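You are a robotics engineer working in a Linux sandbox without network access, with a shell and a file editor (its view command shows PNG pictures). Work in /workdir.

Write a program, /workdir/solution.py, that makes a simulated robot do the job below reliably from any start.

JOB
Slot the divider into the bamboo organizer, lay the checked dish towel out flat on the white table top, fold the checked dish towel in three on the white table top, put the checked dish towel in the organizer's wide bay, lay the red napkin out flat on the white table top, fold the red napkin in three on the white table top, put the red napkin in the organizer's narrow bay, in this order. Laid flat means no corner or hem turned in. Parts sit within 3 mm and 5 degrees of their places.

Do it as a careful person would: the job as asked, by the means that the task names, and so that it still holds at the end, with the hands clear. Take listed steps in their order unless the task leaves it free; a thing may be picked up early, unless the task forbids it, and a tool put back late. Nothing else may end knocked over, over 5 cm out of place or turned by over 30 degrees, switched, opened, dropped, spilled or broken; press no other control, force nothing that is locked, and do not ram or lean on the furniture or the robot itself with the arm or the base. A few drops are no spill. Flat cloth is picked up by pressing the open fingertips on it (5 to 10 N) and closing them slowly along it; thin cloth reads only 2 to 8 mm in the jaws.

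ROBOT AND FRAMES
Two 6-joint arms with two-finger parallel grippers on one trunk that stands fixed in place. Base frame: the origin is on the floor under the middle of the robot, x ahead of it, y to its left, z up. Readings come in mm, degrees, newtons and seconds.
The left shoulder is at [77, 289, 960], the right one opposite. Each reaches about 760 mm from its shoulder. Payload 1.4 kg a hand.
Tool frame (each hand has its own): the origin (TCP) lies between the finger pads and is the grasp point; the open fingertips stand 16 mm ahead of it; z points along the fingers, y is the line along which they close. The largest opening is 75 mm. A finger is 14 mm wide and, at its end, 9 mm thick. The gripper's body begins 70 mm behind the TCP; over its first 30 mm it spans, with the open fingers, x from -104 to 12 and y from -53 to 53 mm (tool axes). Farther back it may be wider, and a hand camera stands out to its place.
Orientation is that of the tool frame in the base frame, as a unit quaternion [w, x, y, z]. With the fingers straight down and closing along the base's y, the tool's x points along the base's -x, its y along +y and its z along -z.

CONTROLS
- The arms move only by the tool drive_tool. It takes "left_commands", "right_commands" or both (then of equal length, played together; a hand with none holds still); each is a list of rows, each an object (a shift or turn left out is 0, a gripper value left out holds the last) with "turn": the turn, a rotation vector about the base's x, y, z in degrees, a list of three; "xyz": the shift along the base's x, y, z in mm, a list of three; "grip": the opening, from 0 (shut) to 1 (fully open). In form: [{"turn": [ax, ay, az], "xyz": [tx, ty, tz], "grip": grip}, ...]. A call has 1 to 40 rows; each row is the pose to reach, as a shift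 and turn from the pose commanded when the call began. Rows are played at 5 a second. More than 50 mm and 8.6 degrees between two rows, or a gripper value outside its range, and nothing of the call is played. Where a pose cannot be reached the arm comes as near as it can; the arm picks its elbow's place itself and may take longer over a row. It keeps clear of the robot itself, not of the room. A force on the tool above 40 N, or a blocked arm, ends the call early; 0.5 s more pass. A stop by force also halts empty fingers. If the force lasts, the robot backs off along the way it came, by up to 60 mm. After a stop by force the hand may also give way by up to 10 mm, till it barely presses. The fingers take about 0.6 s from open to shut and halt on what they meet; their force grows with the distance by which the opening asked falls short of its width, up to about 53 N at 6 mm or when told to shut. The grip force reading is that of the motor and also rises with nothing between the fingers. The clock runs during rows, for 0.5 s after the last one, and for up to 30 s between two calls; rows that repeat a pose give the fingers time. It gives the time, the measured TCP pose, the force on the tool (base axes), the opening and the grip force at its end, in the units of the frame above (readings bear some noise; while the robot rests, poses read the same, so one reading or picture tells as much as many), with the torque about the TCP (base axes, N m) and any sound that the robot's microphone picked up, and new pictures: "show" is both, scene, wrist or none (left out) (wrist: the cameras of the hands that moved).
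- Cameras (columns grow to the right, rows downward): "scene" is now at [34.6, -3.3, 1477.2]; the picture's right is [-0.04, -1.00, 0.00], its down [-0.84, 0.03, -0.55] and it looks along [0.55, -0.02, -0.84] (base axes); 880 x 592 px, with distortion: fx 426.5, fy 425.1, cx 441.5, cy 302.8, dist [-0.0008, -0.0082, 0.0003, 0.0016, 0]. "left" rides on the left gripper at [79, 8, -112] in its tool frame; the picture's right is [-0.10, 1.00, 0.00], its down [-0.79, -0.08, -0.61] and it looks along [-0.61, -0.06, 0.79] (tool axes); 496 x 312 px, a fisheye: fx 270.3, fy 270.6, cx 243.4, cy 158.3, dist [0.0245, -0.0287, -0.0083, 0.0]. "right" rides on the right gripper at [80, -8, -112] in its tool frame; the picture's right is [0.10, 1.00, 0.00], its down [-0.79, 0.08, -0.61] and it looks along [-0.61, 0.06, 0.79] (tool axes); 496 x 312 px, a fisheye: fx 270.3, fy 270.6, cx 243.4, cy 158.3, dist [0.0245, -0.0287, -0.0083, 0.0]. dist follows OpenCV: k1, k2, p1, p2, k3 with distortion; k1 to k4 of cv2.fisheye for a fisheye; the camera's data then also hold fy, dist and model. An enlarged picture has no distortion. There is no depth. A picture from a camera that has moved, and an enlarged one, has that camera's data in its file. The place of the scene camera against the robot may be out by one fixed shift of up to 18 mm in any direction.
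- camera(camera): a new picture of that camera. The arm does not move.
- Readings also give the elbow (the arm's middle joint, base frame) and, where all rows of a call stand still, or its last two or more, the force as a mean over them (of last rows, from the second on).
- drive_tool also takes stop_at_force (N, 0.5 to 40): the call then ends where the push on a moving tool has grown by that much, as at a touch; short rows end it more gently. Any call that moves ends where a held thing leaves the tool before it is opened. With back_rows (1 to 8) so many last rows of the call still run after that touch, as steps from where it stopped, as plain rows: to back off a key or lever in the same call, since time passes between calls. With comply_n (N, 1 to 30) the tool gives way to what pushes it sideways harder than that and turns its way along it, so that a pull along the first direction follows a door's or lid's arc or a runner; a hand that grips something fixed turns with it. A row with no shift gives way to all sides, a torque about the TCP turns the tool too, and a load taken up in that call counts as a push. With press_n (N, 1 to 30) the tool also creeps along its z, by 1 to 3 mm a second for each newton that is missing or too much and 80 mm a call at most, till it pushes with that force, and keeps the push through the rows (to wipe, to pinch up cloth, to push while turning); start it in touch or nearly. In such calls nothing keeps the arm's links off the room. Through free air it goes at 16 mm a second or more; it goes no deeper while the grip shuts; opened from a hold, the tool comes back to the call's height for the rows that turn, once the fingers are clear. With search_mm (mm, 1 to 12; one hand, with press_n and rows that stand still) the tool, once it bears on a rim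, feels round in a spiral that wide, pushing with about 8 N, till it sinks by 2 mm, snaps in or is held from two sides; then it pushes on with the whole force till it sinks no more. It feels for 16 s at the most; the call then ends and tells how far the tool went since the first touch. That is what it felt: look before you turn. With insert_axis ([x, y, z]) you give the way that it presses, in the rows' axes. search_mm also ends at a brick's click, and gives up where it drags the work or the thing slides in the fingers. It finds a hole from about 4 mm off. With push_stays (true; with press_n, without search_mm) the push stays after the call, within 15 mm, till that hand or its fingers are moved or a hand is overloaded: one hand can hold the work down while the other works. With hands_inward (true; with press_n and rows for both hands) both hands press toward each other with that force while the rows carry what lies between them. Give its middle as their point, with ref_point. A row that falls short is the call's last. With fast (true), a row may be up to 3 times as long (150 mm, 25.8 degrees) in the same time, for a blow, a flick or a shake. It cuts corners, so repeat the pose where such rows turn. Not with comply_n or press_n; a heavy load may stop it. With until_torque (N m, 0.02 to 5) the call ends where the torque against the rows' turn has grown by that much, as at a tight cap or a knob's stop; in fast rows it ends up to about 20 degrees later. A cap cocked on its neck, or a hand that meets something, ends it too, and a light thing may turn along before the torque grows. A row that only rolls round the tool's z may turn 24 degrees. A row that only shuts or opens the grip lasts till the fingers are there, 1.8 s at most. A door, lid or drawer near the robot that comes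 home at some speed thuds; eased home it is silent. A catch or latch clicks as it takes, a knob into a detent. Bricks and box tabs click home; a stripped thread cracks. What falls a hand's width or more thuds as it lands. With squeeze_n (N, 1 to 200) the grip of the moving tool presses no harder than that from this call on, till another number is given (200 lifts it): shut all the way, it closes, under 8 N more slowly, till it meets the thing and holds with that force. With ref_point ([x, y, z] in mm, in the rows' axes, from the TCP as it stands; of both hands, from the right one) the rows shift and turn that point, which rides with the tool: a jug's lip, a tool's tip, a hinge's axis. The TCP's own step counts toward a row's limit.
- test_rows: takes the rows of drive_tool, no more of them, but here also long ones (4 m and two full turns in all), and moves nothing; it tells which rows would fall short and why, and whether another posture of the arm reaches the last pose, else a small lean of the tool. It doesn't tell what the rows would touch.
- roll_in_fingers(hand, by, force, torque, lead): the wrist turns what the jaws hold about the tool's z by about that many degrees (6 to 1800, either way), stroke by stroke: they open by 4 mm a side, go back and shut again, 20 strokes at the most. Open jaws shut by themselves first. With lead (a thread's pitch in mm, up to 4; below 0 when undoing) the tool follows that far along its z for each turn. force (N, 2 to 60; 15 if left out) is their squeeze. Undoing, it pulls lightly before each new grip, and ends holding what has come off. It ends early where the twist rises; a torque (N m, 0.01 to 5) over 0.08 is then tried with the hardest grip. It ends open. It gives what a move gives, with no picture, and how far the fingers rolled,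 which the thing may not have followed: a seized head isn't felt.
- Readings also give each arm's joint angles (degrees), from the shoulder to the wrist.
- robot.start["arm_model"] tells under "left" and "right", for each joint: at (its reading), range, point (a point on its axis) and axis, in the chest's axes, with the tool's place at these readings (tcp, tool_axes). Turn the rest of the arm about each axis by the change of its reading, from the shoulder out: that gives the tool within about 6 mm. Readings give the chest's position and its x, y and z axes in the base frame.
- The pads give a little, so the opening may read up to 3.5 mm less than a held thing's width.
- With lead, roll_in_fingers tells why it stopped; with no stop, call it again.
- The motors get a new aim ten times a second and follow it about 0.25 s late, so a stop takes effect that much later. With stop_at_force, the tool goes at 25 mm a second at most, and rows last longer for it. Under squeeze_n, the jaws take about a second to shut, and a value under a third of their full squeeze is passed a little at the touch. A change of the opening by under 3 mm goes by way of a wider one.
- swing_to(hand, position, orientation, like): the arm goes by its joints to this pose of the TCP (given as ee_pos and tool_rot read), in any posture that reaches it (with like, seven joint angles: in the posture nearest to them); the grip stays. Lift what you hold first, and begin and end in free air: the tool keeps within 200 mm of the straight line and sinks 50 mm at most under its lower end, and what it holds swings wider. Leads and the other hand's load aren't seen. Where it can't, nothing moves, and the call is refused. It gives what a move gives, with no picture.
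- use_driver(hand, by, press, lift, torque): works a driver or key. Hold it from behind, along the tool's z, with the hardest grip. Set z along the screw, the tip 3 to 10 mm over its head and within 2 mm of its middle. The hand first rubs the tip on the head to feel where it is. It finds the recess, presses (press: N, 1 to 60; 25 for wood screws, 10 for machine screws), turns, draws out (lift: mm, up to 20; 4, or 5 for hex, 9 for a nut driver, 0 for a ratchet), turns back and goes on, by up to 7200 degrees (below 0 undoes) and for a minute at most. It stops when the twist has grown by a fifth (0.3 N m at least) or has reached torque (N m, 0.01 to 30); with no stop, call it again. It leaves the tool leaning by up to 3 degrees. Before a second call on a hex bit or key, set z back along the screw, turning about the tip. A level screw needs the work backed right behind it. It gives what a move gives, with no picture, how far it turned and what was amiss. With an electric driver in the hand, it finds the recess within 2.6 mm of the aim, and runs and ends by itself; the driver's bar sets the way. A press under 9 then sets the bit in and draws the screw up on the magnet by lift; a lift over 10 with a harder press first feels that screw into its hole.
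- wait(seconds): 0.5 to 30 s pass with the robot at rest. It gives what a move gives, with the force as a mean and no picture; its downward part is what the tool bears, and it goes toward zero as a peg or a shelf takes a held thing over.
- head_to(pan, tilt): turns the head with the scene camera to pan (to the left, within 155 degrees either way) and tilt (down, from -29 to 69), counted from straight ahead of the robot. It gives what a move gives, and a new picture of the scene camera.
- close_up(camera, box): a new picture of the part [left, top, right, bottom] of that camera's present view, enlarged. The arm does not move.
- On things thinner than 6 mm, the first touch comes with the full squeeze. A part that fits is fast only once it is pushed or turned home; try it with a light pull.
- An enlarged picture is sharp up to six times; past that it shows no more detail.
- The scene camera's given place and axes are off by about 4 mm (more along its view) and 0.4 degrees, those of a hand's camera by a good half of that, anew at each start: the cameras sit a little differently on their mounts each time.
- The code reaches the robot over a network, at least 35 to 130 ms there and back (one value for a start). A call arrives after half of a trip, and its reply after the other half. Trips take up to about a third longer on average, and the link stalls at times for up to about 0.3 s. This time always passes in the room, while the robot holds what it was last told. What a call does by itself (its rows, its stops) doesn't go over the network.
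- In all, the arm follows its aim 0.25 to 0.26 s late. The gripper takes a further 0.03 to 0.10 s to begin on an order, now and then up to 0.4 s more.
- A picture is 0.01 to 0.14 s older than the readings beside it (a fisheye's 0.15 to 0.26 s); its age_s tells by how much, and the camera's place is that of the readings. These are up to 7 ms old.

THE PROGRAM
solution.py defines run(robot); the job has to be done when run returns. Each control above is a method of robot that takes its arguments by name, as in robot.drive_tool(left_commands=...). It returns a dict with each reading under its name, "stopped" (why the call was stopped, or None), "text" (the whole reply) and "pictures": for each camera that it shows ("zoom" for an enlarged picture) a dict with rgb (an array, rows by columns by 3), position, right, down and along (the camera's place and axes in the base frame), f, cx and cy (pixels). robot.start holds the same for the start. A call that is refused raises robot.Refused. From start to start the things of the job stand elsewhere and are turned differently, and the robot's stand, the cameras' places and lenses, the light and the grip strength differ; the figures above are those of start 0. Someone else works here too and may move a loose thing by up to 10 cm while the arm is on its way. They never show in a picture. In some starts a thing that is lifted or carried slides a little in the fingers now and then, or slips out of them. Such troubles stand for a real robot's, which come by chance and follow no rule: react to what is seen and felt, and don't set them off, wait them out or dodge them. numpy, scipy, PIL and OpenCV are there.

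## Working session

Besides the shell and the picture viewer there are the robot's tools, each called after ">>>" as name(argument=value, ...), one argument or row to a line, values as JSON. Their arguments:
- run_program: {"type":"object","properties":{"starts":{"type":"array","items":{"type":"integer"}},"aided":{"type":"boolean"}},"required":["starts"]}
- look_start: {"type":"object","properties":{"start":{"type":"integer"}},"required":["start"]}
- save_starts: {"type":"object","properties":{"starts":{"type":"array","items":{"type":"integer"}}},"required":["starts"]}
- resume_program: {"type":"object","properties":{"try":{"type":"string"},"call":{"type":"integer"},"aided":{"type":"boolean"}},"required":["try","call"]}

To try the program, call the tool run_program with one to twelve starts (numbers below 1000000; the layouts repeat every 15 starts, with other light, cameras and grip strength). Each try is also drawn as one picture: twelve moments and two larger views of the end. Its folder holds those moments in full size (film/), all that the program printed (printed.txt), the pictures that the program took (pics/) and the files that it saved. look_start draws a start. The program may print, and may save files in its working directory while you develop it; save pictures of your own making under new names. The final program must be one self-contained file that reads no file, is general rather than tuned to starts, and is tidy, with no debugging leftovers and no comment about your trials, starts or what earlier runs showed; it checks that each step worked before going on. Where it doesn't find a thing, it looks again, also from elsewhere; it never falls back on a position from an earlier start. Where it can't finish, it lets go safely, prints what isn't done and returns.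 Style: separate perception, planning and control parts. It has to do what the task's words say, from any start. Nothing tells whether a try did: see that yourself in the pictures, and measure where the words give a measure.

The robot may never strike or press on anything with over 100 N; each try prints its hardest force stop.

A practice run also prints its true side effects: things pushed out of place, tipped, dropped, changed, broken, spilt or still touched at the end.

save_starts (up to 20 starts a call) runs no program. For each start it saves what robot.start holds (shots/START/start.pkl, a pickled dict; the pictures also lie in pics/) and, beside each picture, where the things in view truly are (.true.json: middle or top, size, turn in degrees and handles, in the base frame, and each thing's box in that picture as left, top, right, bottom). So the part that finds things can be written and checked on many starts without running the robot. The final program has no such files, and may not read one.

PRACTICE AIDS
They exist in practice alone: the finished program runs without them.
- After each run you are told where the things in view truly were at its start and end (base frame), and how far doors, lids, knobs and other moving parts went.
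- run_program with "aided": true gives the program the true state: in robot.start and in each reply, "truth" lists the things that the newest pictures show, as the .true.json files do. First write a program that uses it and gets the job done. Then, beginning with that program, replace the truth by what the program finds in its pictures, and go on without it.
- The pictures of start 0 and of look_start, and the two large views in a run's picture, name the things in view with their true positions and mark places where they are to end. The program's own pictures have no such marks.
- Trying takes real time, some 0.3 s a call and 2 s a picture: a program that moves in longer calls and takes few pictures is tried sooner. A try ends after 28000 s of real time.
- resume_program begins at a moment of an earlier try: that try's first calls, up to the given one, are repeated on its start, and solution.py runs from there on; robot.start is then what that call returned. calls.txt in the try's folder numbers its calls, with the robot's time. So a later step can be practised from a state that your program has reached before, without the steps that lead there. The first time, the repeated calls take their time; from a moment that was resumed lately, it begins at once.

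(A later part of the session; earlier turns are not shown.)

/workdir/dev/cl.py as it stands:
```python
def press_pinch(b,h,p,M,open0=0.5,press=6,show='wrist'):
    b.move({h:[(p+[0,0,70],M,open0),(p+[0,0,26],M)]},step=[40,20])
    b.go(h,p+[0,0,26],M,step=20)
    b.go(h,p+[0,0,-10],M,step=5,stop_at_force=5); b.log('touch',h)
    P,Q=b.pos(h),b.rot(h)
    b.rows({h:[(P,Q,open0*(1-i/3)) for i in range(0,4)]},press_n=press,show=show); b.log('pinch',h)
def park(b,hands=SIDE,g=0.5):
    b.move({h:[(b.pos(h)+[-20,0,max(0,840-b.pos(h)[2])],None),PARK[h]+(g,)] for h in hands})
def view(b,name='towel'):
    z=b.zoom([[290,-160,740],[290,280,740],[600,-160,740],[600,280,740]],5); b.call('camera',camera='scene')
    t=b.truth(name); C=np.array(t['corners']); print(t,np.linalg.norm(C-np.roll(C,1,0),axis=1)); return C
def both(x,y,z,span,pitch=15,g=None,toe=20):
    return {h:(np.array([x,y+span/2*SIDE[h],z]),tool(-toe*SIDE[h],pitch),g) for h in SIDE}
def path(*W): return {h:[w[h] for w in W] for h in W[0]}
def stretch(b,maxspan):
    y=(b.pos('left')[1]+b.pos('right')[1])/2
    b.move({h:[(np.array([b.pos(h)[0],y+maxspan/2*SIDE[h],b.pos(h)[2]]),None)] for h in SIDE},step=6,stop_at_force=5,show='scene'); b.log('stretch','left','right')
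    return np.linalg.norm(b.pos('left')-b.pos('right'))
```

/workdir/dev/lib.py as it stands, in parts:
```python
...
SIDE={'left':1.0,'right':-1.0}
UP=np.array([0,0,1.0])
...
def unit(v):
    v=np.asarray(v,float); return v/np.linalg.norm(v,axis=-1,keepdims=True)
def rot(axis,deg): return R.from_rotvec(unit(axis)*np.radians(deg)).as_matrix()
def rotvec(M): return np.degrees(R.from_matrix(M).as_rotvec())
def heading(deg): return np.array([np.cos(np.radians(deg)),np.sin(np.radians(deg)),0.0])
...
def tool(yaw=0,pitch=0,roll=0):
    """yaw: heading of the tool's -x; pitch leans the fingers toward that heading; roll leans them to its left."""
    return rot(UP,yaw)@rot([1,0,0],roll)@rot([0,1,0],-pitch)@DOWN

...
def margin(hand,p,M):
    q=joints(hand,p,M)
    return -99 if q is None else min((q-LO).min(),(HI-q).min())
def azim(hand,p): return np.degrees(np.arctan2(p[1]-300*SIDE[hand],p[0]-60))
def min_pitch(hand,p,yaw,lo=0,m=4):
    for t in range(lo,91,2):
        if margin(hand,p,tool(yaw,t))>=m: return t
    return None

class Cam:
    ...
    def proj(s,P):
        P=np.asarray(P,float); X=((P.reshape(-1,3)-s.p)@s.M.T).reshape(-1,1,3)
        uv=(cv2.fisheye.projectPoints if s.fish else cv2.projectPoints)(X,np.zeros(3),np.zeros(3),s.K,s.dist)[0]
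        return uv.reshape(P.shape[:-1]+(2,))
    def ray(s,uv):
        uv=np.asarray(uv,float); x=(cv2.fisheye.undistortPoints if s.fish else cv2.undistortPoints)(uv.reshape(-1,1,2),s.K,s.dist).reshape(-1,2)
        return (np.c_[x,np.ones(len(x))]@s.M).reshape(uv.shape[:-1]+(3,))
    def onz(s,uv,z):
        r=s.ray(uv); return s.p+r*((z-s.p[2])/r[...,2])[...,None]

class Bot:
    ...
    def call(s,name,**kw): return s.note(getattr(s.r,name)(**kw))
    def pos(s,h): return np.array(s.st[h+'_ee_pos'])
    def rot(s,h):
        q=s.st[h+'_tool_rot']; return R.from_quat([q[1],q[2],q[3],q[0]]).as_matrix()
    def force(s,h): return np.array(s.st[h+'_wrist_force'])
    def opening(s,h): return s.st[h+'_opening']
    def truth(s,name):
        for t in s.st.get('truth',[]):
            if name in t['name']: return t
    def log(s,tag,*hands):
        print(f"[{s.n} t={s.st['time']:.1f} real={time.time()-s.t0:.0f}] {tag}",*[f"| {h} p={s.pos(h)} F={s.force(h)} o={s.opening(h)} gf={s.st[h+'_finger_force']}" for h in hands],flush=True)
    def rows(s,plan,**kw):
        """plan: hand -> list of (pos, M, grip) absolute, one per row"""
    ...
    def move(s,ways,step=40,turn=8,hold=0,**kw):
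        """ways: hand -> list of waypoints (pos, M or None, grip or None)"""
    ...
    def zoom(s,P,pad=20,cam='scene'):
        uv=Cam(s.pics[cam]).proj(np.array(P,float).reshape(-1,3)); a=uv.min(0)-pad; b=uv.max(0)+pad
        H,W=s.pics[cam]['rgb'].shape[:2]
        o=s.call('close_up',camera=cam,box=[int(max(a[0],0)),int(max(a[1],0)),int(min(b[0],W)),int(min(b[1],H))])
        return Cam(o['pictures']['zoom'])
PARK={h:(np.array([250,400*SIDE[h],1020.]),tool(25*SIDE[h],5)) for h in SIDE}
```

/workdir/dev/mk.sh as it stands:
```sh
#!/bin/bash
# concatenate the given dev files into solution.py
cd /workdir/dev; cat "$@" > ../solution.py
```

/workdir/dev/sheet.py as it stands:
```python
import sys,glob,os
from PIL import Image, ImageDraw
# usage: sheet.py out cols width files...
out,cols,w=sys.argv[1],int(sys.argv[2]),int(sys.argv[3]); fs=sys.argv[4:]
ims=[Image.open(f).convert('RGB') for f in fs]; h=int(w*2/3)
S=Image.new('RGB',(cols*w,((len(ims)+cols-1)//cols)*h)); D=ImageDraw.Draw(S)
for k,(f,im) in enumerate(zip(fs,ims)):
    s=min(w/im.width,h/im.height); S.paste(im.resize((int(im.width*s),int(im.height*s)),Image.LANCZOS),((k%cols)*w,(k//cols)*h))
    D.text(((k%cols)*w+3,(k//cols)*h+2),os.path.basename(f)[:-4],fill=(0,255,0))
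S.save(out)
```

View /workdir/dev/s.png

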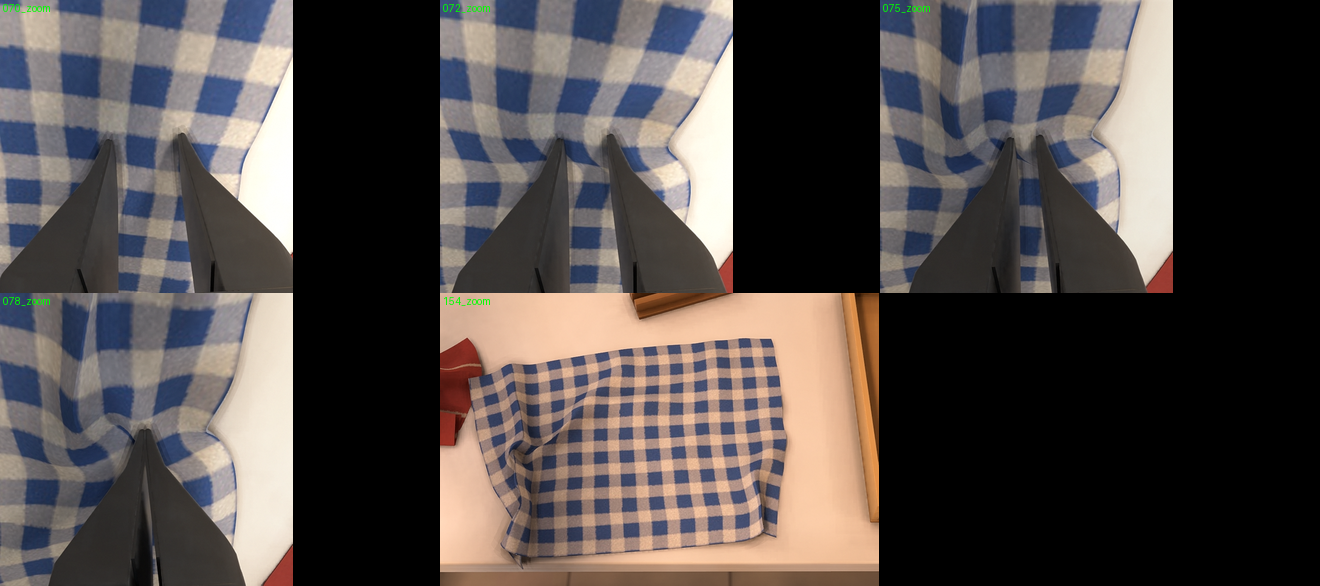

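```bash
cd /workdir; cat > dev/e5.py <<'EOF'
def run(robot):
    b=Bot(robot); rec=[]
    b.move({h:[PARK[h]+(0.6,)] for h in SIDE})
    b.call('head_to',pan=0,tilt=56)
    z=b.zoom([[290,-620,740],[290,570,740],[980,-620,740],[980,570,740]],5); rec.append(('table',z.d,b.st['truth']))
    z=b.zoom([[320,-480,740],[650,-160,790],[320,-160,740],[650,-480,790]],5); rec.append(('org',z.d,b.st['truth']))
    spots=[{'left':(330,250),'right':(330,-110)},{'left':(560,235),'right':(550,-125)},{'left':(320,-90)},{'right':(325,230)}]
    for S in spots:
        P={h:np.array([*S[h],740.]) for h in S}; yaw={h:azim(h,P[h]) for h in S}; pit={h:min_pitch(h,P[h]+[0,0,60],yaw[h]) for h in S}
        M={h:tool(yaw[h],pit[h]) for h in S}
        if len(S)==1: b.move({h:[(b.pos(h)+[-40,0,110],None),PARK[h]] for h in SIDE if h not in S and b.pos(h)[2]<900}) if any(h not in S and b.pos(h)[2]<900 for h in SIDE) else None
        b.move({h:[((b.pos(h)+P[h])/2*[1,1,0]+[-30,0,880],tool(yaw[h],pit[h]+10),0.6),(P[h]+[0,0,60],M[h]),(P[h]+[0,0,24],M[h])] for h in S},step=[45,45,15])
        b.rows({h:[(b.pos(h),b.rot(h),None)]*5 for h in S},press_n=8)
        def tq(h): return float(np.array(b.st[h+'_ft_torque'])@heading(yaw[h]))
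        def rl(h): return np.degrees(np.arcsin(b.rot(h)[2,1]))
        hist={h:[] for h in S}
        for it in range(5):
            for h in S: hist[h].append(f'{rl(h):.1f}:{tq(h):+.2f}/{b.force(h)[2]:.0f}/{b.pos(h)[2]:.1f}')
            if it==4: break
            d={h:np.clip(tq(h)/0.25,-1,1)*(2.0,1.5,1.0,0.7)[it] for h in S}
            b.rows({h:[(b.pos(h),rot(heading(yaw[h]),d[h])@b.rot(h),None)]*2 for h in S},press_n=8,ref_point=[0,0,-16]) if len(S)==1 else b.rows({h:[(b.pos(h),rot(heading(yaw[h]),d[h])@b.rot(h),None)]*2 for h in S},press_n=8)
        for h in S: print(h,S[h],f'yaw {yaw[h]:.0f} pit {pit[h]}',hist[h],f't={b.st["time"]:.0f}',flush=True)
        b.rows({h:[(b.pos(h)+[0,0,0.0],b.rot(h),0.0)] for h in S},press_n=5)
        for h in S:
            z=b.zoom([b.pos(h)],40); o=b.call('camera',camera=h)
            rec.append(('tip',h,z.d,o['pictures'][h],b.pos(h),b.rot(h)))
        b.move({h:[(b.pos(h)+[-10,0,60],None)] for h in S})
    b.move({h:[(b.pos(h)+[-40,0,60],None),PARK[h]] for h in SIDE})
    pickle.dump(rec,open('rec.pkl','wb'))
EOF
dev/mk.sh lib.py cl.py e5.py
```

```text
(no output)
```

>>> run_program(
  starts=[1,2,3],
  aided=true,
)

```text
start 1: the program ran to its end; ended at 58 s after 51 calls; force stops 0; side effects: none; picture: runs/009_start1/film.png
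truly, at the start (base frame, mm): bamboo divider middle [677.0, 41.0, 772.0], turned -92.0 degrees; checked dish towel middle [470.0, 49.0, 759.0]; white table top top [635.0, -22.0, 740.0], turned 90.0 degrees; organizer's wide bay top [485.0, -261.0, 744.0], turned 0.0 degrees; red napkin middle [466.0, 353.0, 762.0]; organizer's narrow bay top [485.0, -407.0, 744.0], turned 0.0 degrees; bamboo organizer middle [485.0, -322.0, 762.0], turned 0.0 degrees
truly, at the end (base frame, mm): bamboo divider middle [677.0, 41.0, 772.0], turned -92.0 degrees; checked dish towel middle [470.0, 49.0, 759.0]; white table top top [635.0, -22.0, 740.0], turned 90.0 degrees; organizer's wide bay top [485.0, -261.0, 744.0], turned 0.0 degrees; red napkin middle [466.0, 353.0, 762.0]; organizer's narrow bay top [485.0, -407.0, 744.0], turned 0.0 degrees
left (330, 250) yaw -10 pit 0 ['-0.4:-0.26/11/755.9', '-2.0:-0.11/7/755.5', '-2.3:+0.29/10/755.6', '-2.0:-0.08/11/755.5', '-2.0:-0.07/9/755.4'] t=12
right (330, -110) yaw 35 pit 0 ['0.1:+0.22/10/755.9', '1.2:-0.27/9/755.9', '0.6:+0.07/11/755.8', '0.5:+0.04/12/756.0', '0.5:+0.05/9/755.9'] t=12
left (560, 235) yaw -7 pit 6 ['-0.1:-0.16/8/755.9', '-1.3:-0.20/10/755.4', '-2.0:+0.23/11/755.1', '-1.8:+0.08/10/755.4', '-1.8:+0.04/10/755.4'] t=24
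right (550, -125) yaw 20 pit 10 ['-0.3:+0.10/7/757.6', '0.8:+0.18/11/757.1', '1.1:-0.18/11/757.2', '1.1:-0.18/8/757.2', '0.9:-0.07/11/757.0'] t=24
left (320, -90) yaw -56 pit 0 ['-0.1:-0.19/9/757.7', '-2.0:-0.22/9/757.0', '-2.5:+0.15/8/756.9', '-2.4:+0.03/10/756.7', '-2.4:+0.03/8/756.6'] t=38
right (325, 230) yaw 63 pit 28 ['0.5:+0.20/8/764.4', '1.6:+0.15/10/764.4', '1.9:-0.18/9/764.3', '1.7:-0.13/11/764.0', '1.7:-0.02/9/764.3'] t=55
    ! left hand out of reach, approached as far as the arm can: row 2 (row 2: joint 4 at its end (1 is at the shoulder); short by 37.0 mm and 0.0 degrees)

start 2: the program ran to its end; ended at 59 s after 51 calls; force stops 0; side effects: none; picture: runs/009_start2/film.png
truly, at the start (base frame, mm): bamboo divider middle [674.0, 7.0, 772.0], turned -107.0 degrees; checked dish towel middle [470.0, 49.0, 759.0]; white table top top [635.0, -22.0, 740.0], turned 90.0 degrees; organizer's wide bay top [485.0, -261.0, 744.0], turned 0.0 degrees; red napkin middle [466.0, 353.0, 762.0]; organizer's narrow bay top [485.0, -407.0, 744.0], turned 0.0 degrees; bamboo organizer middle [485.0, -322.0, 762.0], turned 0.0 degrees; slotted rest middle [674.0, 7.0, 751.0], turned -107.0 degrees
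truly, at the end (base frame, mm): bamboo divider middle [674.0, 7.0, 772.0], turned -107.0 degrees; checked dish towel middle [470.0, 49.0, 759.0]; white table top top [635.0, -22.0, 740.0], turned 90.0 degrees; organizer's wide bay top [485.0, -261.0, 744.0], turned 0.0 degrees; red napkin middle [466.0, 353.0, 762.0]; organizer's narrow bay top [485.0, -407.0, 744.0], turned 0.0 degrees
left (330, 250) yaw -10 pit 0 ['-0.4:-0.15/9/755.2', '-1.4:-0.14/9/755.0', '-2.2:-0.10/8/754.7', '-2.4:-0.17/12/754.5', '-2.5:+0.32/11/754.6'] t=13
right (330, -110) yaw 35 pit 0 ['0.4:+0.04/11/756.3', '0.4:+0.05/10/756.3', '0.5:-0.04/9/756.4', '0.5:-0.02/10/756.4', '0.5:-0.13/10/756.4'] t=13
left (560, 235) yaw -7 pit 6 ['-0.3:-0.13/6/757.4', '-1.1:-0.19/10/756.5', '-2.3:-0.20/10/756.3', '-3.0:+0.04/10/756.0', '-3.0:+0.05/10/756.1'] t=24
right (550, -125) yaw 20 pit 10 ['-0.2:+0.19/8/754.4', '0.7:-0.30/11/754.3', '-0.0:-0.01/7/753.9', '-0.0:-0.05/11/753.8', '-0.0:-0.02/10/753.8'] t=24
left (320, -90) yaw -56 pit 0 ['-0.3:-0.22/10/757.3', '-2.3:-0.22/9/756.9', '-3.1:+0.21/8/756.8', '-2.7:-0.07/9/756.8', '-2.8:+0.02/10/756.7'] t=39
right (325, 230) yaw 63 pit 28 ['0.3:-0.07/8/754.5', '0.2:-0.02/10/754.4', '0.1:+0.19/11/754.7', '0.2:+0.08/9/754.4', '0.2:+0.08/11/754.3'] t=56
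    ! left hand out of reach, approached as far as the arm can: row 2 (row 2: joint 4 at its end (1 is at the shoulder); short by 38.0 mm and 0.0 degrees)

start 3: the program ran to its end; ended at 50 s after 51 calls; force stops 2, the hardest at 40 N; side effects: none; picture: runs/009_start3/film.png
truly, at the start (base frame, mm): bamboo divider middle [653.0, 1.0, 772.0], turned -86.0 degrees; checked dish towel middle [470.0, 49.0, 759.0]; white table top top [635.0, -22.0, 740.0], turned 90.0 degrees; organizer's wide bay top [485.0, -261.0, 744.0], turned 0.0 degrees; red napkin middle [466.0, 353.0, 762.0]; organizer's narrow bay top [485.0, -407.0, 744.0], turned 0.0 degrees; bamboo organizer middle [485.0, -322.0, 762.0], turned 0.0 degrees; slotted rest middle [653.0, 1.0, 751.0], turned -86.0 degrees
truly, at the end (base frame, mm): bamboo divider middle [653.0, 1.0, 772.0], turned -86.0 degrees; checked dish towel middle [470.0, 49.0, 759.0]; white table top top [635.0, -22.0, 740.0], turned 90.0 degrees; organizer's wide bay top [485.0, -261.0, 744.0], turned 0.0 degrees; red napkin middle [466.0, 353.0, 762.0]; organizer's narrow bay top [485.0, -407.0, 744.0], turned 0.0 degrees; bamboo organizer middle [485.0, -322.0, 762.0], turned 0.0 degrees; slotted rest middle [653.0, 1.0, 751.0], turned -86.0 degrees
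left (330, 250) yaw -10 pit 0 ['-0.7:+0.15/5/755.9', '0.5:+0.17/9/755.0', '1.4:-0.07/9/754.8', '1.4:-0.07/10/754.8', '1.2:-0.01/8/754.7'] t=12
right (330, -110) yaw 35 pit 0 ['0.3:+0.17/8/755.6', '1.4:+0.04/11/755.2', '1.4:-0.03/10/755.2', '1.4:-0.05/10/755.2', '1.4:-0.01/11/755.2'] t=12
    stopped: stopped in row 1 (left hand): the force on the tool passed its limit at 40 N (the readings
left (560, 235) yaw -7 pit 6 ['-0.1:+0.16/7/755.9', '1.0:+0.18/10/755.1', '1.3:-0.08/11/755.0', '1.3:-0.05/8/754.9', '1.3:-0.09/8/754.9'] t=23
right (550, -125) yaw 20 pit 10 ['-0.8:-0.44/10/772.8', '-2.1:-0.30/8/772.0', '-4.2:-0.40/10/770.7', '-4.9:-0.38/9/770.0', '-5.8:-0.24/6/769.5'] t=23
left (320, -90) yaw -56 pit 0 ['0.4:+0.17/8/759.1', '0.7:-0.28/10/759.2', '0.2:+0.11/10/759.2', '0.4:+0.13/9/759.2', '0.6:-0.09/9/758.9'] t=37
    stopped: stopped in row 1 (left hand): the force on the tool passed its limit at 40 N (the readings
    ! left hand out of reach, approached as far as the arm can: row 3 (row 3: joint 4 at its end (1 is at the shoulder); short by 7.0 mm and 0.0 degrees)
    ! right hand out of reach, approached as far as the arm can: row 6 (row 6: the arm would meet the other arm; short by 25.0 mm and 7.0 degrees)
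right (325, 230) yaw 63 pit 28 ['6.7:+0.01/1/950.9', '6.7:+0.04/2/946.9', '6.7:+0.01/1/942.8', '6.8:+0.02/1/939.6', '6.8:+0.00/1/935.2'] t=48
    ! right hand out of reach, approached as far as the arm can: row 1 (row 1: the arm would meet the other arm; short by 22.0 mm and 0.0 degrees)
    ! left hand out of reach, approached as far as the arm can: row 1 (row 1: joint 4 at its end (1 is at the shoulder); short by 25.0 mm and 0.0 degrees)
```

```bash
cd /workdir; for d in $(ls -d runs/*/ | tail -3); do echo $d; ls -l --time-style=full-iso $d/solution.py $d/printed.txt | cut -c30-; done
```

```text
runs/009_start1/
 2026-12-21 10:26:41.695215228 +0000 runs/009_start1//printed.txt
 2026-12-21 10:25:20.341834196 +0000 runs/009_start1//solution.py
runs/009_start2/
 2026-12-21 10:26:42.982161525 +0000 runs/009_start2//printed.txt
 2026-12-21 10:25:20.542962592 +0000 runs/009_start2//solution.py
runs/009_start3/
 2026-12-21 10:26:41.158991340 +0000 runs/009_start3//printed.txt
 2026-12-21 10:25:21.711858109 +0000 runs/009_start3//solution.py
```

```bash
cd /workdir; cat runs/009_start3/calls.txt | tr '\n' ';'; python3 dev/sheet.py dev/s.png 4 440 $(ls runs/009_start3/pics/*.png | tail -n +5)
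```

```text
1 2.1 s drive_tool;2 3.2 s head_to;3 3.3 s close_up;4 3.4 s close_up;5 7.1 s drive_tool;6 8.7 s drive_tool;7 9.6 s drive_tool;8 10.6 s drive_tool;9 11.5 s drive_tool;10 12.5 s drive_tool;11 13.3 s drive_tool;12 13.4 s close_up;13 13.4 s camera;14 13.5 s close_up;15 13.6 s camera;16 14.5 s drive_tool;17 17.3 s drive_tool;18 18.8 s drive_tool;19 19.9 s drive_tool;20 20.9 s drive_tool;21 21.9 s drive_tool;22 22.9 s drive_tool;23 23.8 s drive_tool;24 23.8 s close_up;25 23.9 s camera;26 24.0 s close_up;27 24.0 s camera;28 25.1 s drive_tool;29 28.2 s drive_tool;30 31.8 s drive_tool;31 33.4 s drive_tool;32 34.3 s drive_tool;33 35.2 s drive_tool;34 36.2 s drive_tool;35 37.1 s drive_tool;36 38.0 s drive_tool;37 38.1 s close_up;38 38.1 s camera;39 39.1 s drive_tool;40 40.4 s drive_tool;41 42.1 s drive_tool;42 43.7 s drive_tool;43 44.6 s drive_tool;44 45.6 s drive_tool;45 46.5 s drive_tool;46 47.5 s drive_tool;47 48.4 s drive_tool;48 48.5 s close_up;49 48.5 s camera;50 49.3 s drive_tool;51 50.0 s drive_tool;
```

View /workdir/dev/s.png

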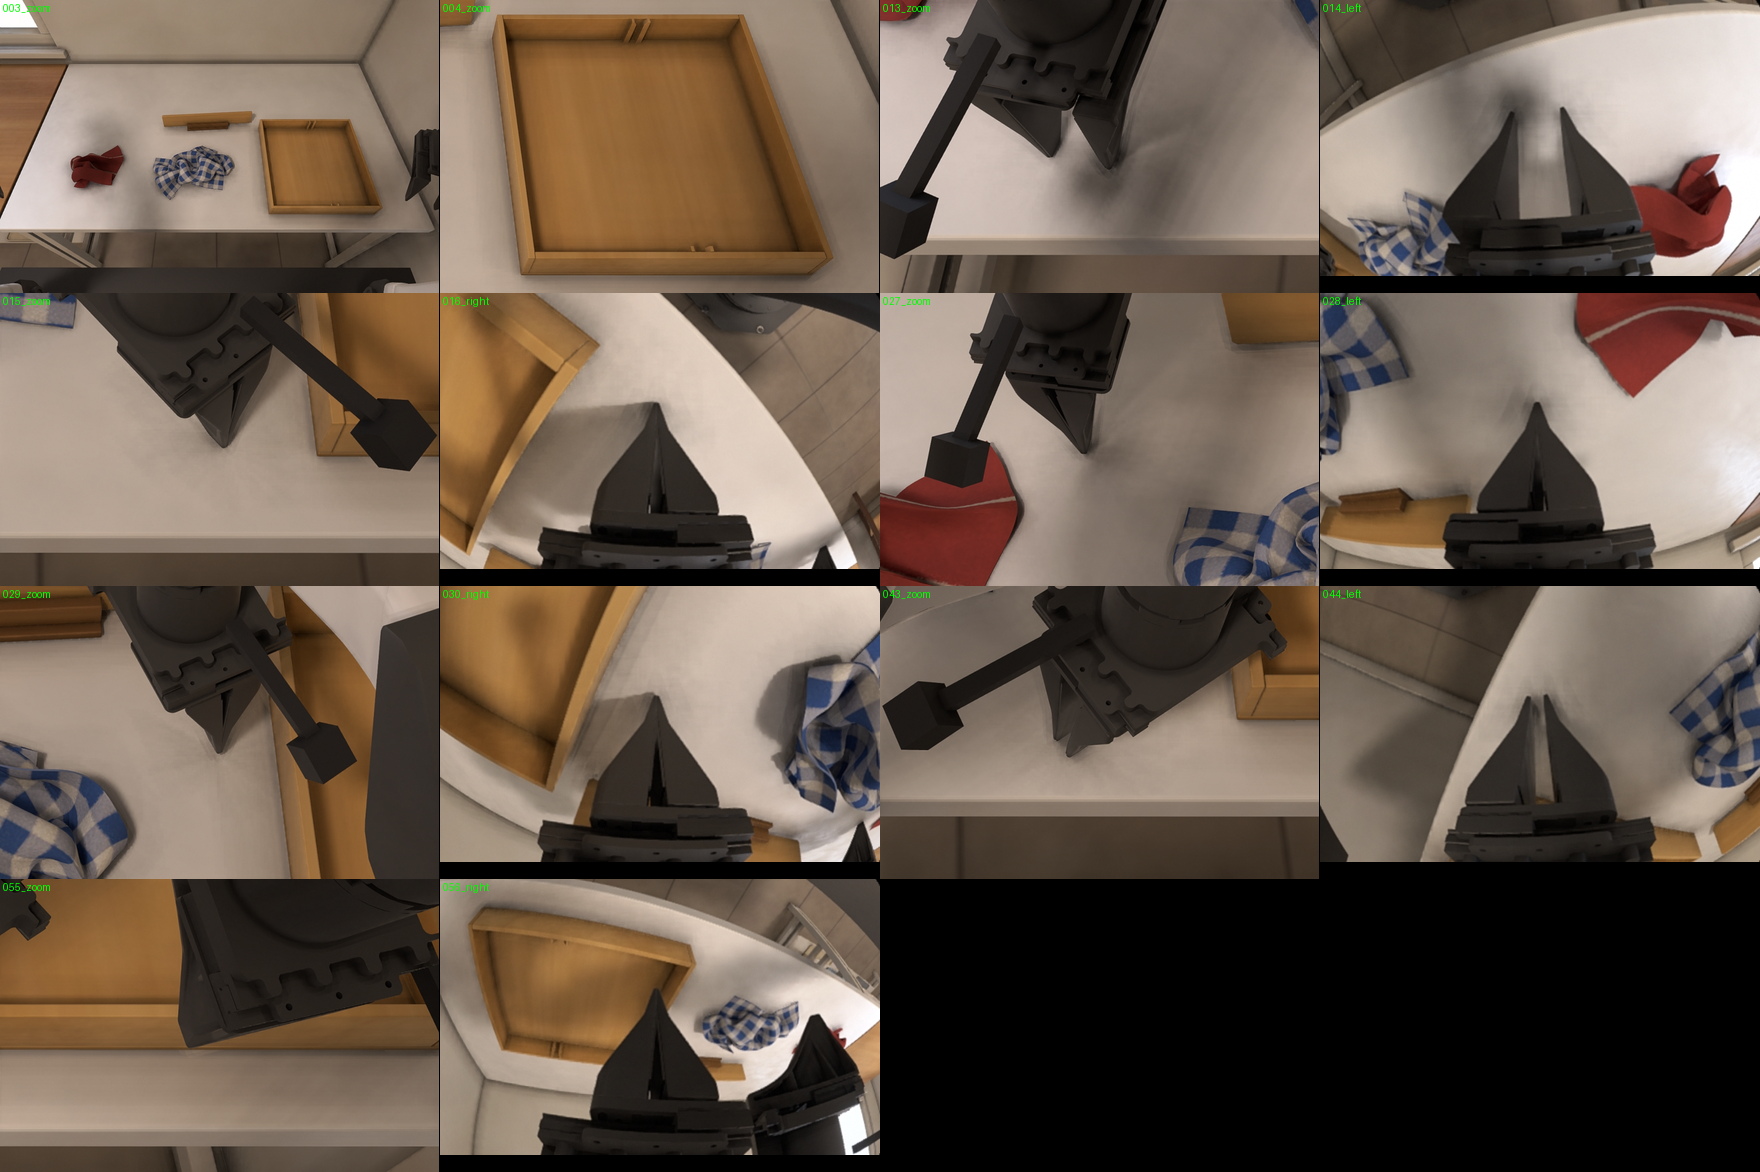

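```bash
cd /workdir; cat > dev/t1.py <<'EOF'
import sys; sys.path.insert(0,'dev')
from lib import *
import json
from PIL import Image
def load(f):
    d=json.load(open(f+'.json')); d['rgb']=np.array(Image.open(f+'.png').convert('RGB')); return d
if __name__=='__main__':
    A=[load('runs/006_start0/pics/087_right'),load('runs/006_start0/pics/086_right')]
    im=np.hstack([cv2.resize(a['rgb'][80:312,110:390],None,fx=3,fy=3,interpolation=cv2.INTER_CUBIC) for a in A])
    im=np.clip((im/255.)**0.6*255,0,255).astype(np.uint8)
    Image.fromarray(im).save('dev/s.png')
EOF
python3 dev/t1.py
```

```text
(no output)
```

View /workdir/dev/s.png

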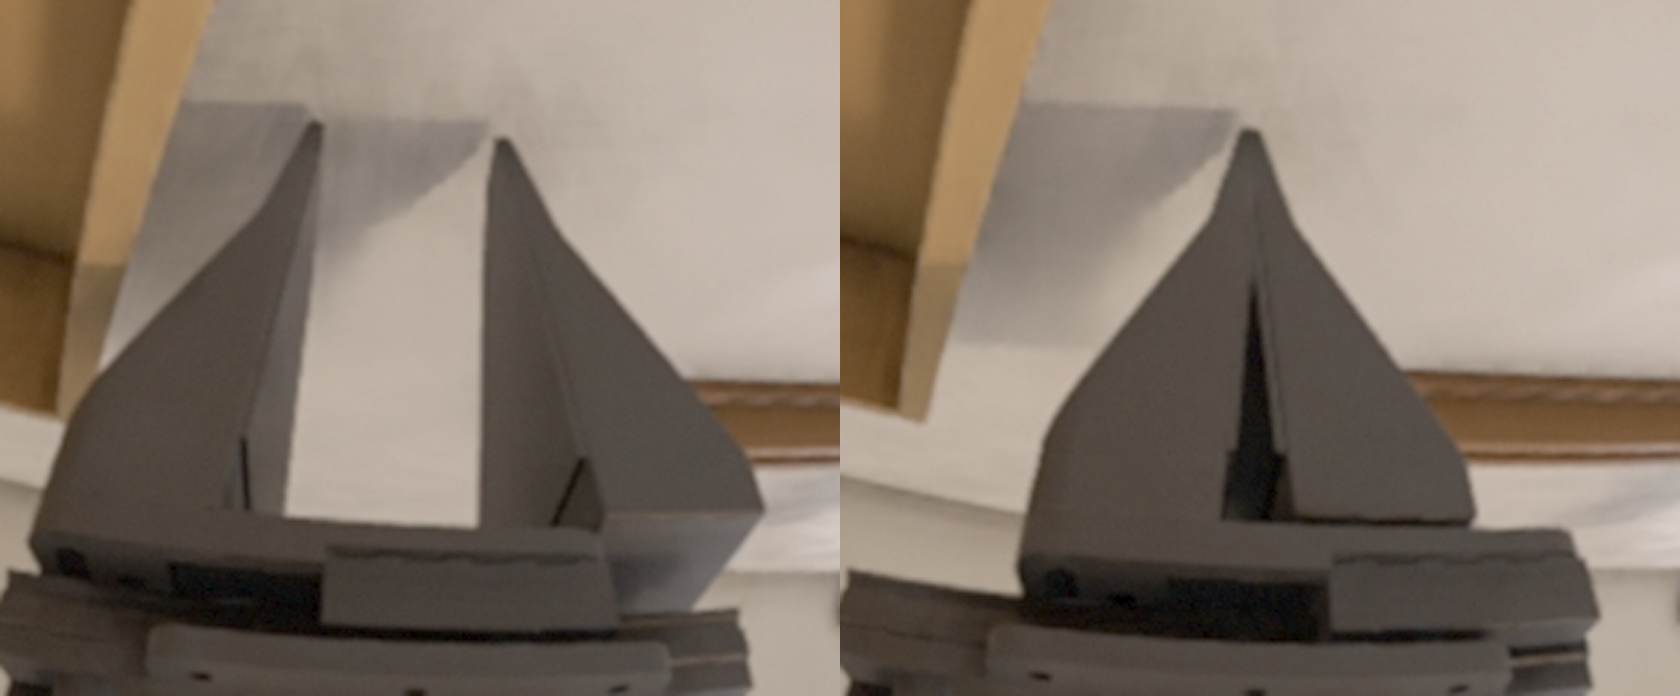

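```bash
cd /workdir; cat > dev/t2.py <<'EOF'
from t1 import *
a=load('runs/006_start0/pics/087_right')
a.update(position=[80,-8,-112],right=[0.10,1.0,0],down=[-0.79,0.08,-0.61],along=[-0.61,0.06,0.79]); c=Cam(a)
for name,p,q,s in [('tip',(503,140),(415,130),1),('kink',(558,228),(458,228),1),('corner',(748,460),(625,465),1),('base',(765,510),(635,520),1),('kinkL',(258,215),(372,215),-1),('cornerL',(85,395),(210,425),-1),('baseL',(30,540),(180,570),-1)]:
    r1=c.ray(np.array([110+p[0]/3,80+p[1]/3])); r0=c.ray(np.array([110+q[0]/3,80+q[1]/3]))
    t=np.linalg.lstsq(np.c_[r1,-r0],np.array([0,15*s,0.]),rcond=None)[0]
    print(name,c.p+r0*t[1])
for k in (1,2,3):
    rec=pickle.load(open(f'runs/009_start{k}/rec.pkl','rb'))
    for r in rec:
        if r[0]!='tip': continue
        _,h,z,w,p,M=r; c=Cam(z); g=c.rgb.mean(2)
        tip=p+16*M[:,2]; uv=c.proj(tip)
        dark=(g<0.42*np.percentile(g,75))&(np.ptp(c.rgb.astype(int),axis=2)<30)
        yy,xx=np.nonzero(dark); d=c.proj(tip+M[:,2]*10)-uv; d=unit(d)
        near=np.hypot(xx-uv[0],yy-uv[1])<70
        if near.sum()==0: continue
        d=unit(d+unit(c.proj(tip+M[:,0]*10)-uv)*0.7)
        s=(xx-uv[0])*d[0]+(yy-uv[1])*d[1]; s[~near]=-1e9; i=np.argsort(-s)[:10]; e=np.array([xx[i].mean(),yy[i].mean()])
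        print(k,h,tip,'seen-read',c.onz(e,740)-tip)
EOF
python3 dev/t2.py
```

```text
tip [12.2  1.1  4.6]
kink [ 10.3   7.3 -19. ]
corner [ 13.5  22.6 -62.5]
base [ 14.6  21.9 -70.2]
kinkL [ 17.3  -5.5 -27.1]
cornerL [  8.9 -22.1 -56.8]
baseL [ 12.2 -21.6 -76.7]
1 left [329.4 247.  739.6] seen-read [-3.4 -6.6  0.4]
1 right [ 330.8 -109.7  739.8] seen-read [ -0.8 -15.7   0.2]
1 left [564.5 232.8 739.6] seen-read [-3.2 -6.7  0.4]
1 right [ 554.7 -121.4  741.7] seen-read [ -4.  -13.8  -1.7]
1 left [320.6 -89.3 741.5] seen-read [-2.1 -7.2 -1.5]
1 right [329.1 240.2 750.8] seen-read [-12.9  -9.7 -10.8]
2 left [332.6 250.4 738.8] seen-read [ 6.6 -2.5  1.2]
2 right [ 332.6 -110.4  740.5] seen-read [ 3.9 -0.8 -0.5]
2 left [563.  234.3 741. ] seen-read [ 2.8 -1.9 -1. ]
2 right [ 553.9 -122.2  738.2] seen-read [ 3.2 -4.8  1.8]
2 left [319.5 -90.7 741.1] seen-read [14.9  8.  -1.1]
2 right [335.  245.  740.9] seen-read [-18.    0.6  -0.9]
3 left [330.8 250.1 739.3] seen-read [-7.6 -2.3  0.7]
3 right [ 332.7 -111.9  740.1] seen-read [ 3.4 -3.3 -0.1]
3 left [563.  231.9 739.7] seen-read [ 1.3 14.7  0.3]
3 right [ 550.8 -129.6  748.4] seen-read [-0.3 -0.4 -8.4]
3 left [314.5 -88.4 744.5] seen-read [-3.5 15.4 -4.5]
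3 right [ 267.5 -256.8  919.2] seen-read [  65.3  -74.8 -179.2]
```

```bash
cd /workdir; python3 dev/sheet.py dev/s.png 2 800 runs/002_start0/pics/007_zoom.png runs/004_start0/pics/024_zoom.png runs/004_start0/pics/025_zoom.png runs/009_start1/pics/004_zoom.png
```

```text
(no output)
```

View /workdir/dev/s.png

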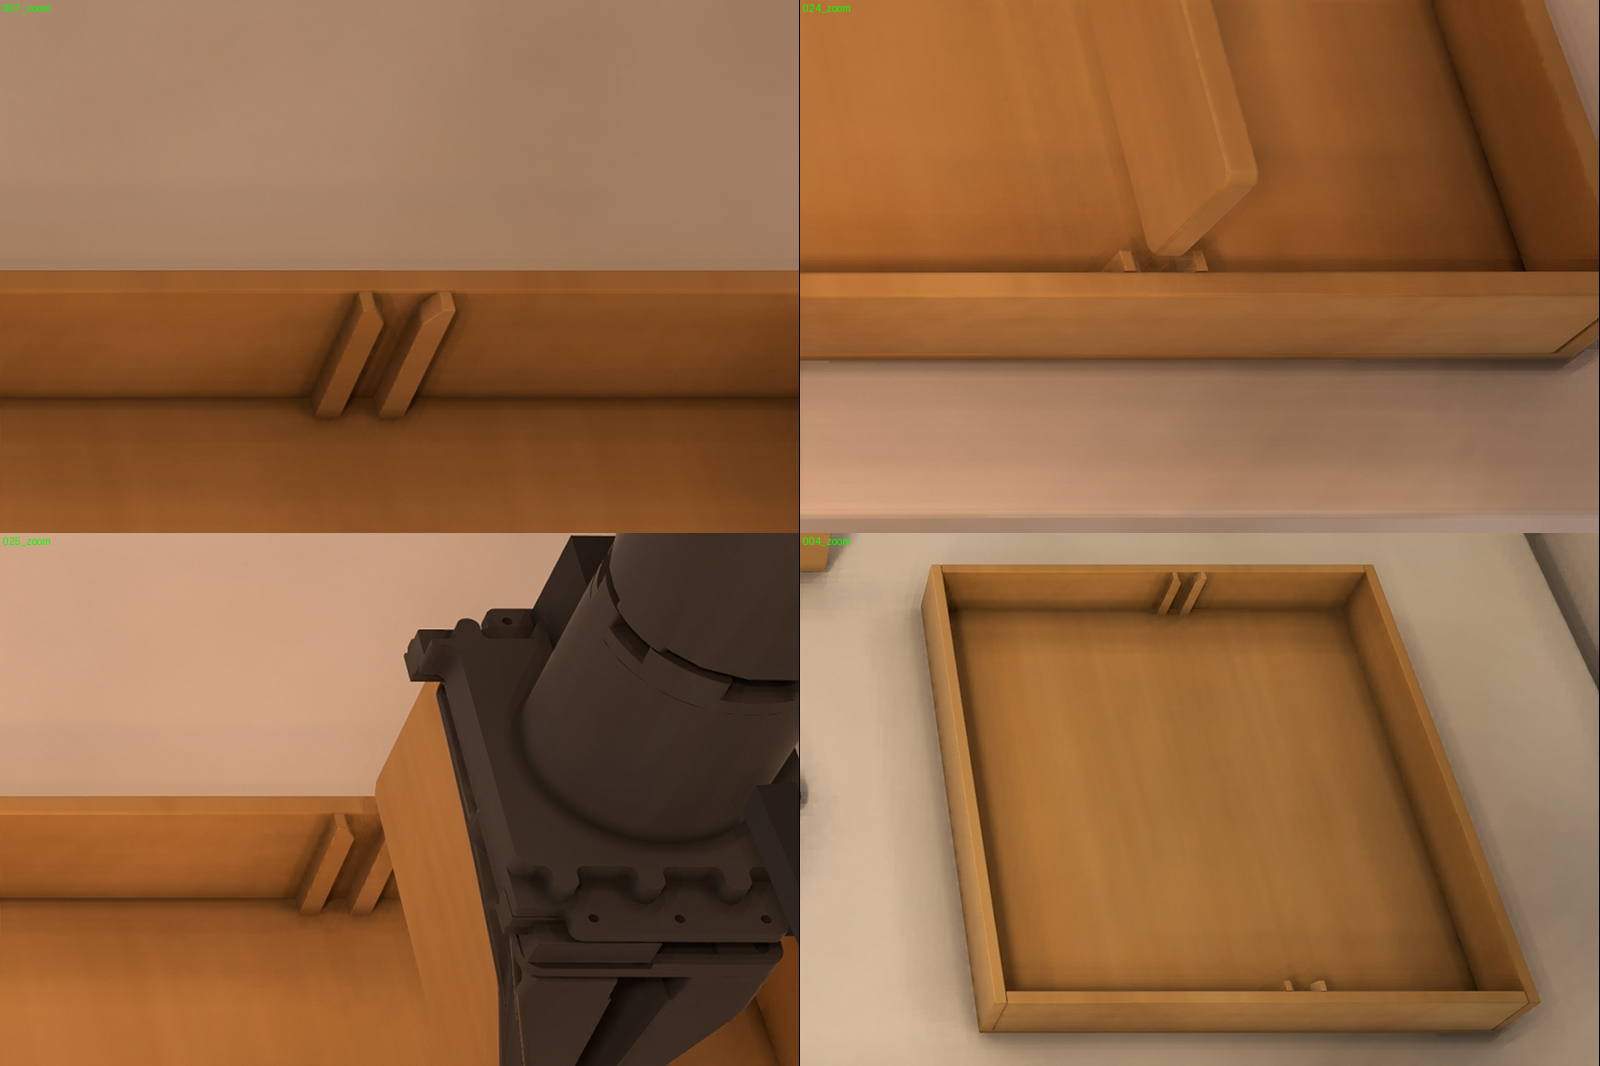

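```bash
cd /workdir; cat > dev/ctl.py <<'EOF'

def leaned(hand,p,M,m=3):
    """M, leaned away from the arm's foot just as far as reaching p needs."""
    if margin(hand,p,M)>=m: return M
    axis=heading(azim(hand,p)-90)
    for a in range(4,84,4):
        if margin(hand,p,rot(axis,a)@M)>=m:
            lo,hi=a-4,a
            for _ in range(4):
                mid=(lo+hi)/2
                if margin(hand,p,rot(axis,mid)@M)>=m: hi=mid
                else: lo=mid
            return rot(axis,hi)@M
    return M
def blend(a,b,t):
    return a[0]+(b[0]-a[0])*t, R.from_rotvec(np.radians(rotvec(b[1]@a[1].T))*t).as_matrix()@a[1]
class Bot2(Bot):
    def __init__(s,robot):
        super().__init__(robot); s.roll={'left':0.0,'right':0.0}
    def move(s,ways,step=42,turn=7.5,hold=0,**kw):
        hands=list(ways); n=len(ways[hands[0]]); steps=step if isinstance(step,(list,tuple)) else [step]*n
        cur={h:(s.pos(h),s.rot(h)) for h in hands}; fine=[(dict(cur),{h:None for h in hands},0.0)]
        for k in range(n):
            goal={}; grip={}
            for h in hands:
                p,m,g=(tuple(ways[h][k])+(None,None))[:3]
                goal[h]=(cur[h][0] if p is None else np.array(p,float),cur[h][1] if m is None else m); grip[h]=g
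            cnt=max(1,*[int(np.linalg.norm(goal[h][0]-cur[h][0])/12)+1 for h in hands],*[int(np.linalg.norm(rotvec(goal[h][1]@cur[h][1].T))/4)+1 for h in hands])
            for i in range(1,cnt+1):
                pose={}
                for h in hands:
                    p,m=blend(cur[h],goal[h],i/cnt); pose[h]=(p,leaned(h,p,m,3 if len(fine)>2 else 1))
                prev=fine[-1][0]
                dt=max(max(np.linalg.norm(pose[h][0]-prev[h][0])/steps[k],np.linalg.norm(rotvec(pose[h][1]@prev[h][1].T))/turn) for h in hands)
                fine.append((pose,grip,fine[-1][2]+dt+1e-6))
            cur=goal
        T=np.array([f[2] for f in fine]); total=T[-1]
        if total>1.2 and max(steps[0],steps[-1])>16:
            m=max(1,int(np.ceil(total-1.0))); ts=np.r_[0.35*min(1,total/2),np.linspace(0.35*min(1,total/2),total-0.4*min(1,total/2),m+2)[1:],total] if total>2.5 else np.linspace(0,total,int(np.ceil(total))+2)[1:]
        else: ts=np.linspace(0,total,int(np.ceil(total))+1)[1:]
        plan={h:[] for h in hands}
        for t in ts:
            i=int(np.clip(np.searchsorted(T,t),1,len(T)-1)); u=(t-T[i-1])/(T[i]-T[i-1])
            for h in hands: plan[h].append(blend(fine[i-1][0][h],fine[i][0][h],min(u,1))+(fine[i][1][h],))
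        for h in hands: plan[h]+=[plan[h][-1]]*hold
        return s.rows(plan,**kw)
    def still(s,grips,n=1,**kw):
        return s.rows({h:[(s.pos(h),s.rot(h),g)]*n for h,g in grips.items()},**kw)
    def shift(s,d,**kw): return s.move({h:[(s.pos(h)+v,None)] for h,v in d.items()},**kw)
    def pose(s,h,tip,yaw,pitch,g=None):
        M=tool(yaw,pitch,s.roll[h]); return (np.asarray(tip,float)-16*M[:,2],M,g)
    def tip(s,h): return s.pos(h)+16*s.rot(h)[:,2]
    def level(s,hands,press,width):
        for size in (2.0,1.3,0.9,0.6,None):
            d={}
            for h in hands:
                ax=unit(np.cross(s.rot(h)[:,1],UP)); F=max(s.force(h)[2],4)
                share=np.array(s.st[h+'_ft_torque'])@ax/F/((width/2+3)/1000)
                if abs(share)>0.5: d[h]=(ax,np.clip(share,-1,1))
            if not d or size is None: break
            s.rows({h:[(s.pos(h),(rot(d[h][0],d[h][1]*size) if h in d else np.eye(3))@s.rot(h),None)]*2 for h in hands},press_n=press)
        for h in hands:
            s.roll[h]=0.3*s.roll[h]+0.7*np.degrees(np.arcsin(s.rot(h)[2,1]))
        return size
    def pinch(s,G,width=38,press=7,via=None):
        """G: hand -> (xy, yaw)"""
        pit={h:min_pitch(h,np.r_[G[h][0],775],G[h][1],m=3) for h in G}
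        at=lambda h,z,g=None: s.pose(h,np.r_[G[h][0],z],G[h][1],pit[h],g)
        s.move({h:[at(h,830,width/75),at(h,762)] for h in G},step=[42,30])
        s.move({h:[at(h,744)] for h in G},step=9)
        s.still({h:None for h in G},4,press_n=press)
        it=s.level(list(G),press,width)
        s.rows({h:[(s.pos(h),s.rot(h),width/75*k) for k in (0.66,0.33,0,0)] for h in G},press_n=press)
        if any(s.opening(h)>8 for h in G): s.still({h:0 for h in G},2)
        s.shift({h:[0,0,18] for h in G},step=6)
        print('  pinch',it,{h:(G[h][0].round(),round(G[h][1]),pit[h],round(s.roll[h],1),s.opening(h)) for h in G},f't={s.st["time"]:.0f}',flush=True)
        return {h:s.opening(h)>0.45 for h in G}
    def grasp(s,G,**kw):
        for k in range(3):
            ok=s.pinch(G,**kw); G={h:v for h,v in G.items() if not ok[h]}
            if not G: return True
        raise RuntimeError('pinch failed')
    def park(s,hands=SIDE):
        s.move({h:[(s.pos(h)*[1,1,0]+[0,0,max(s.pos(h)[2],850)],None),PARK[h]] for h in hands})
EOF
cat > dev/e6.py <<'EOF'
import os,re
def corners(b,name):
    b.call('camera',camera='scene'); t=b.truth(name); C=np.array(t['corners']); print('  corners',C.tolist(),np.linalg.norm(C-np.roll(C,1,0),axis=1),'top',t['top_z'],flush=True)
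    b.zoom([[290,-150,740],[290,270,740],[590,-150,740],[590,270,740]],5)
    o=np.argsort(C[:,0]); n=o[:2][np.argsort(C[o[:2],1])]; f=o[2:][np.argsort(C[o[2:],1])]
    return dict(nr=C[n[0],:2],nl=C[n[1],:2],fr=C[f[0],:2],fl=C[f[1],:2])
def pair(b,x,y,z,span,pitch=15,g=None,toe=20):
    return {h:b.pose(h,[x,y+span/2*SIDE[h],z],-toe*SIDE[h],pitch,g) for h in SIDE}
def path(*W): return {h:[w[h] for w in W] for h in W[0]}
def span(b): return np.linalg.norm(b.tip('left')-b.tip('right'))
def lift_lay(b,yc,full,V):
    s0=min(span(b),full-40)
    b.move(path(pair(b,400,yc,900,s0,10),pair(b,400,yc,1030,s0,25)),step=30)
    s=s0
    while s<full+10:
        s=min(s+30,full-10) if s<full-15 else s+8
        b.move(path(pair(b,400,yc,1030,s,25)),step=8,hold=1)
        pull=b.force('right')[1]-b.force('left')[1]; print(f'   span {s:.0f} {span(b):.0f} pull {pull:.1f}')
        if pull>7: break
    b.call('camera',camera='scene')
    s=span(b)-V.get('slack',6)
    b.move(path(pair(b,280,yc,990,s,10),pair(b,280,yc,870,s,10)),step=30,hold=1)
    b.move(path(pair(b,380,yc,785,s),pair(b,535,yc,756,s,20),pair(b,558,yc,746,s,20)),step=[25,25,10]); b.log('laid','left','right')
    b.still({h:0.3 for h in SIDE},2)
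    b.move({h:[(b.pos(h)+[5,12*SIDE[h],25],None)] for h in SIDE},step=12)
    b.park()
def fold(b,C,side,V):
    """side +1: the left edge goes over to the right"""
    n,f=(C['nl'],C['fl']) if side>0 else (C['nr'],C['fr'])
    u=unit(f-n); w=np.array([u[1],-u[0]])*side; L=V['L']
    hn,hf=('right','left') if side>0 else ('left','right')
    ins=V.get('ins',10)
    if V.get('one'):
        h='left' if side>0 else 'right'; P={h:(n+f)/2+w*ins}
    else: P={hn:n+(u+w)*ins,hf:f+(-u+w)*ins}
    G={h:(P[h],azim(h,P[h])) for h in P}
    b.move({h:[b.pose(h,np.r_[P[h]*0.7+PARK[h][0][:2]*0.3,900],G[h][1],15)] for h in P})
    b.grasp(G)
    P={h:b.tip(h)[:2] for h in P}; travel=2*L/3-2*ins-V.get('short',8)
    W={h:[] for h in P}
    for h in P:
        e=P[h]+w*travel
        for a in np.linspace(0,np.pi,9)[1:]:
            q=P[h]+w*travel*(1-np.cos(a))/2; z=746+V.get('h',0.7)*travel/2*np.sin(a)+(4 if side<0 else 0)*a/np.pi
            yaw=G[h][1]+(azim(h,e)-G[h][1])*a/np.pi
            W[h].append(b.pose(h,np.r_[q,z],yaw,min_pitch(h,np.r_[q,z+25],yaw,m=3)))
    b.move(W,step=20); b.log('folded',*P); b.call('camera',camera='scene')
    b.still({h:0.25 for h in P},2)
    b.move({h:[(b.pos(h)+np.r_[w*10,25],None)] for h in P},step=12)
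    b.move({h:[(b.pos(h)+[0,0,70],None),PARK[h]] for h in P})
def run(robot):
    k=int(re.search(r'start(\d+)',os.getcwd()).group(1))
    V={1:dict(),2:dict(one=1),3:dict(h=0.45,along=1),7:dict(ins=6,along=1),11:dict(h=0.9),12:dict(ins=15,along=1,w=60),13:dict(one=1,h=0.45,w=70),14:dict(w=70,short=16)}[k%15]; V['L']=384; print(V)
    b=Bot2(robot); b.move({h:[PARK[h]+(0.5,)] for h in SIDE}); b.call('head_to',pan=0,tilt=56)
    C=corners(b,'towel')
    G={'right':(C['nr']+[11,11],25),'left':(C['nl']+[16,3],-25)}
    b.move({h:[b.pose(h,[380,150*SIDE[h]+30,900],G[h][1],10)] for h in G})
    b.grasp(G); lift_lay(b,62,364,V)
    C=corners(b,'towel')
    if V.get('along'):
        G={'right':(C['nr']+[10,10],20),'left':(C['nl']+[10,-10],-20)}
        b.grasp(G); lift_lay(b,62,364,V); C=corners(b,'towel')
    fold(b,C,1,V); C1=corners(b,'towel')
    fold(b,C,-1,V); corners(b,'towel')
    n=(C['nr']+C['nl'])/2; f=(C['fr']+C['fl'])/2; u=unit(f-n); h='right'
    if V.get('along'): G={h:(n+u*14,-90)}; ins=14
    else: G={h:(n+u*16,0)}; ins=16
    if V.get('along'): G={h:(n+u*14,90)}
    yaw=G[h][1]
    b.move({h:[b.pose(h,[330,-100,900],yaw*0.7,5)]})
    b.grasp(G,width=V.get('w',45))
    p=b.tip(h)
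    b.move({h:[b.pose(h,p+[60,0,140],yaw,0),b.pose(h,[450,p[1]-20,1060],yaw,0)]},step=22,hold=2,show='both'); b.zoom([[450,60,1060],[450,0,780],[450,120,780]],30)
    b.move({h:[b.pose(h,[560,-260,1065],yaw,0)]},step=22,hold=4,show='both'); print(b.truth('towel'))
    Lh=256-ins
    W=[b.pose(h,[598,-260,744+Lh+12],yaw,0)]+[b.pose(h,[613-Lh*t*1.0-(8 if t<1 else 0),-260,748+Lh*(1-t)],yaw,0) for t in (0.1,0.5,0.9,1.0)]
    b.move({h:W},step=15,show='both')
    b.still({h:0.25},2); b.shift({h:[0,0,70]},step=15); b.park([h])
    b.call('camera',camera='scene'); print(b.truth('towel')); b.zoom([[320,-480,740],[650,-160,790],[320,-160,740],[650,-480,790]],5)
EOF
dev/mk.sh lib.py ctl.py e6.py
```

```text
(no output)
```

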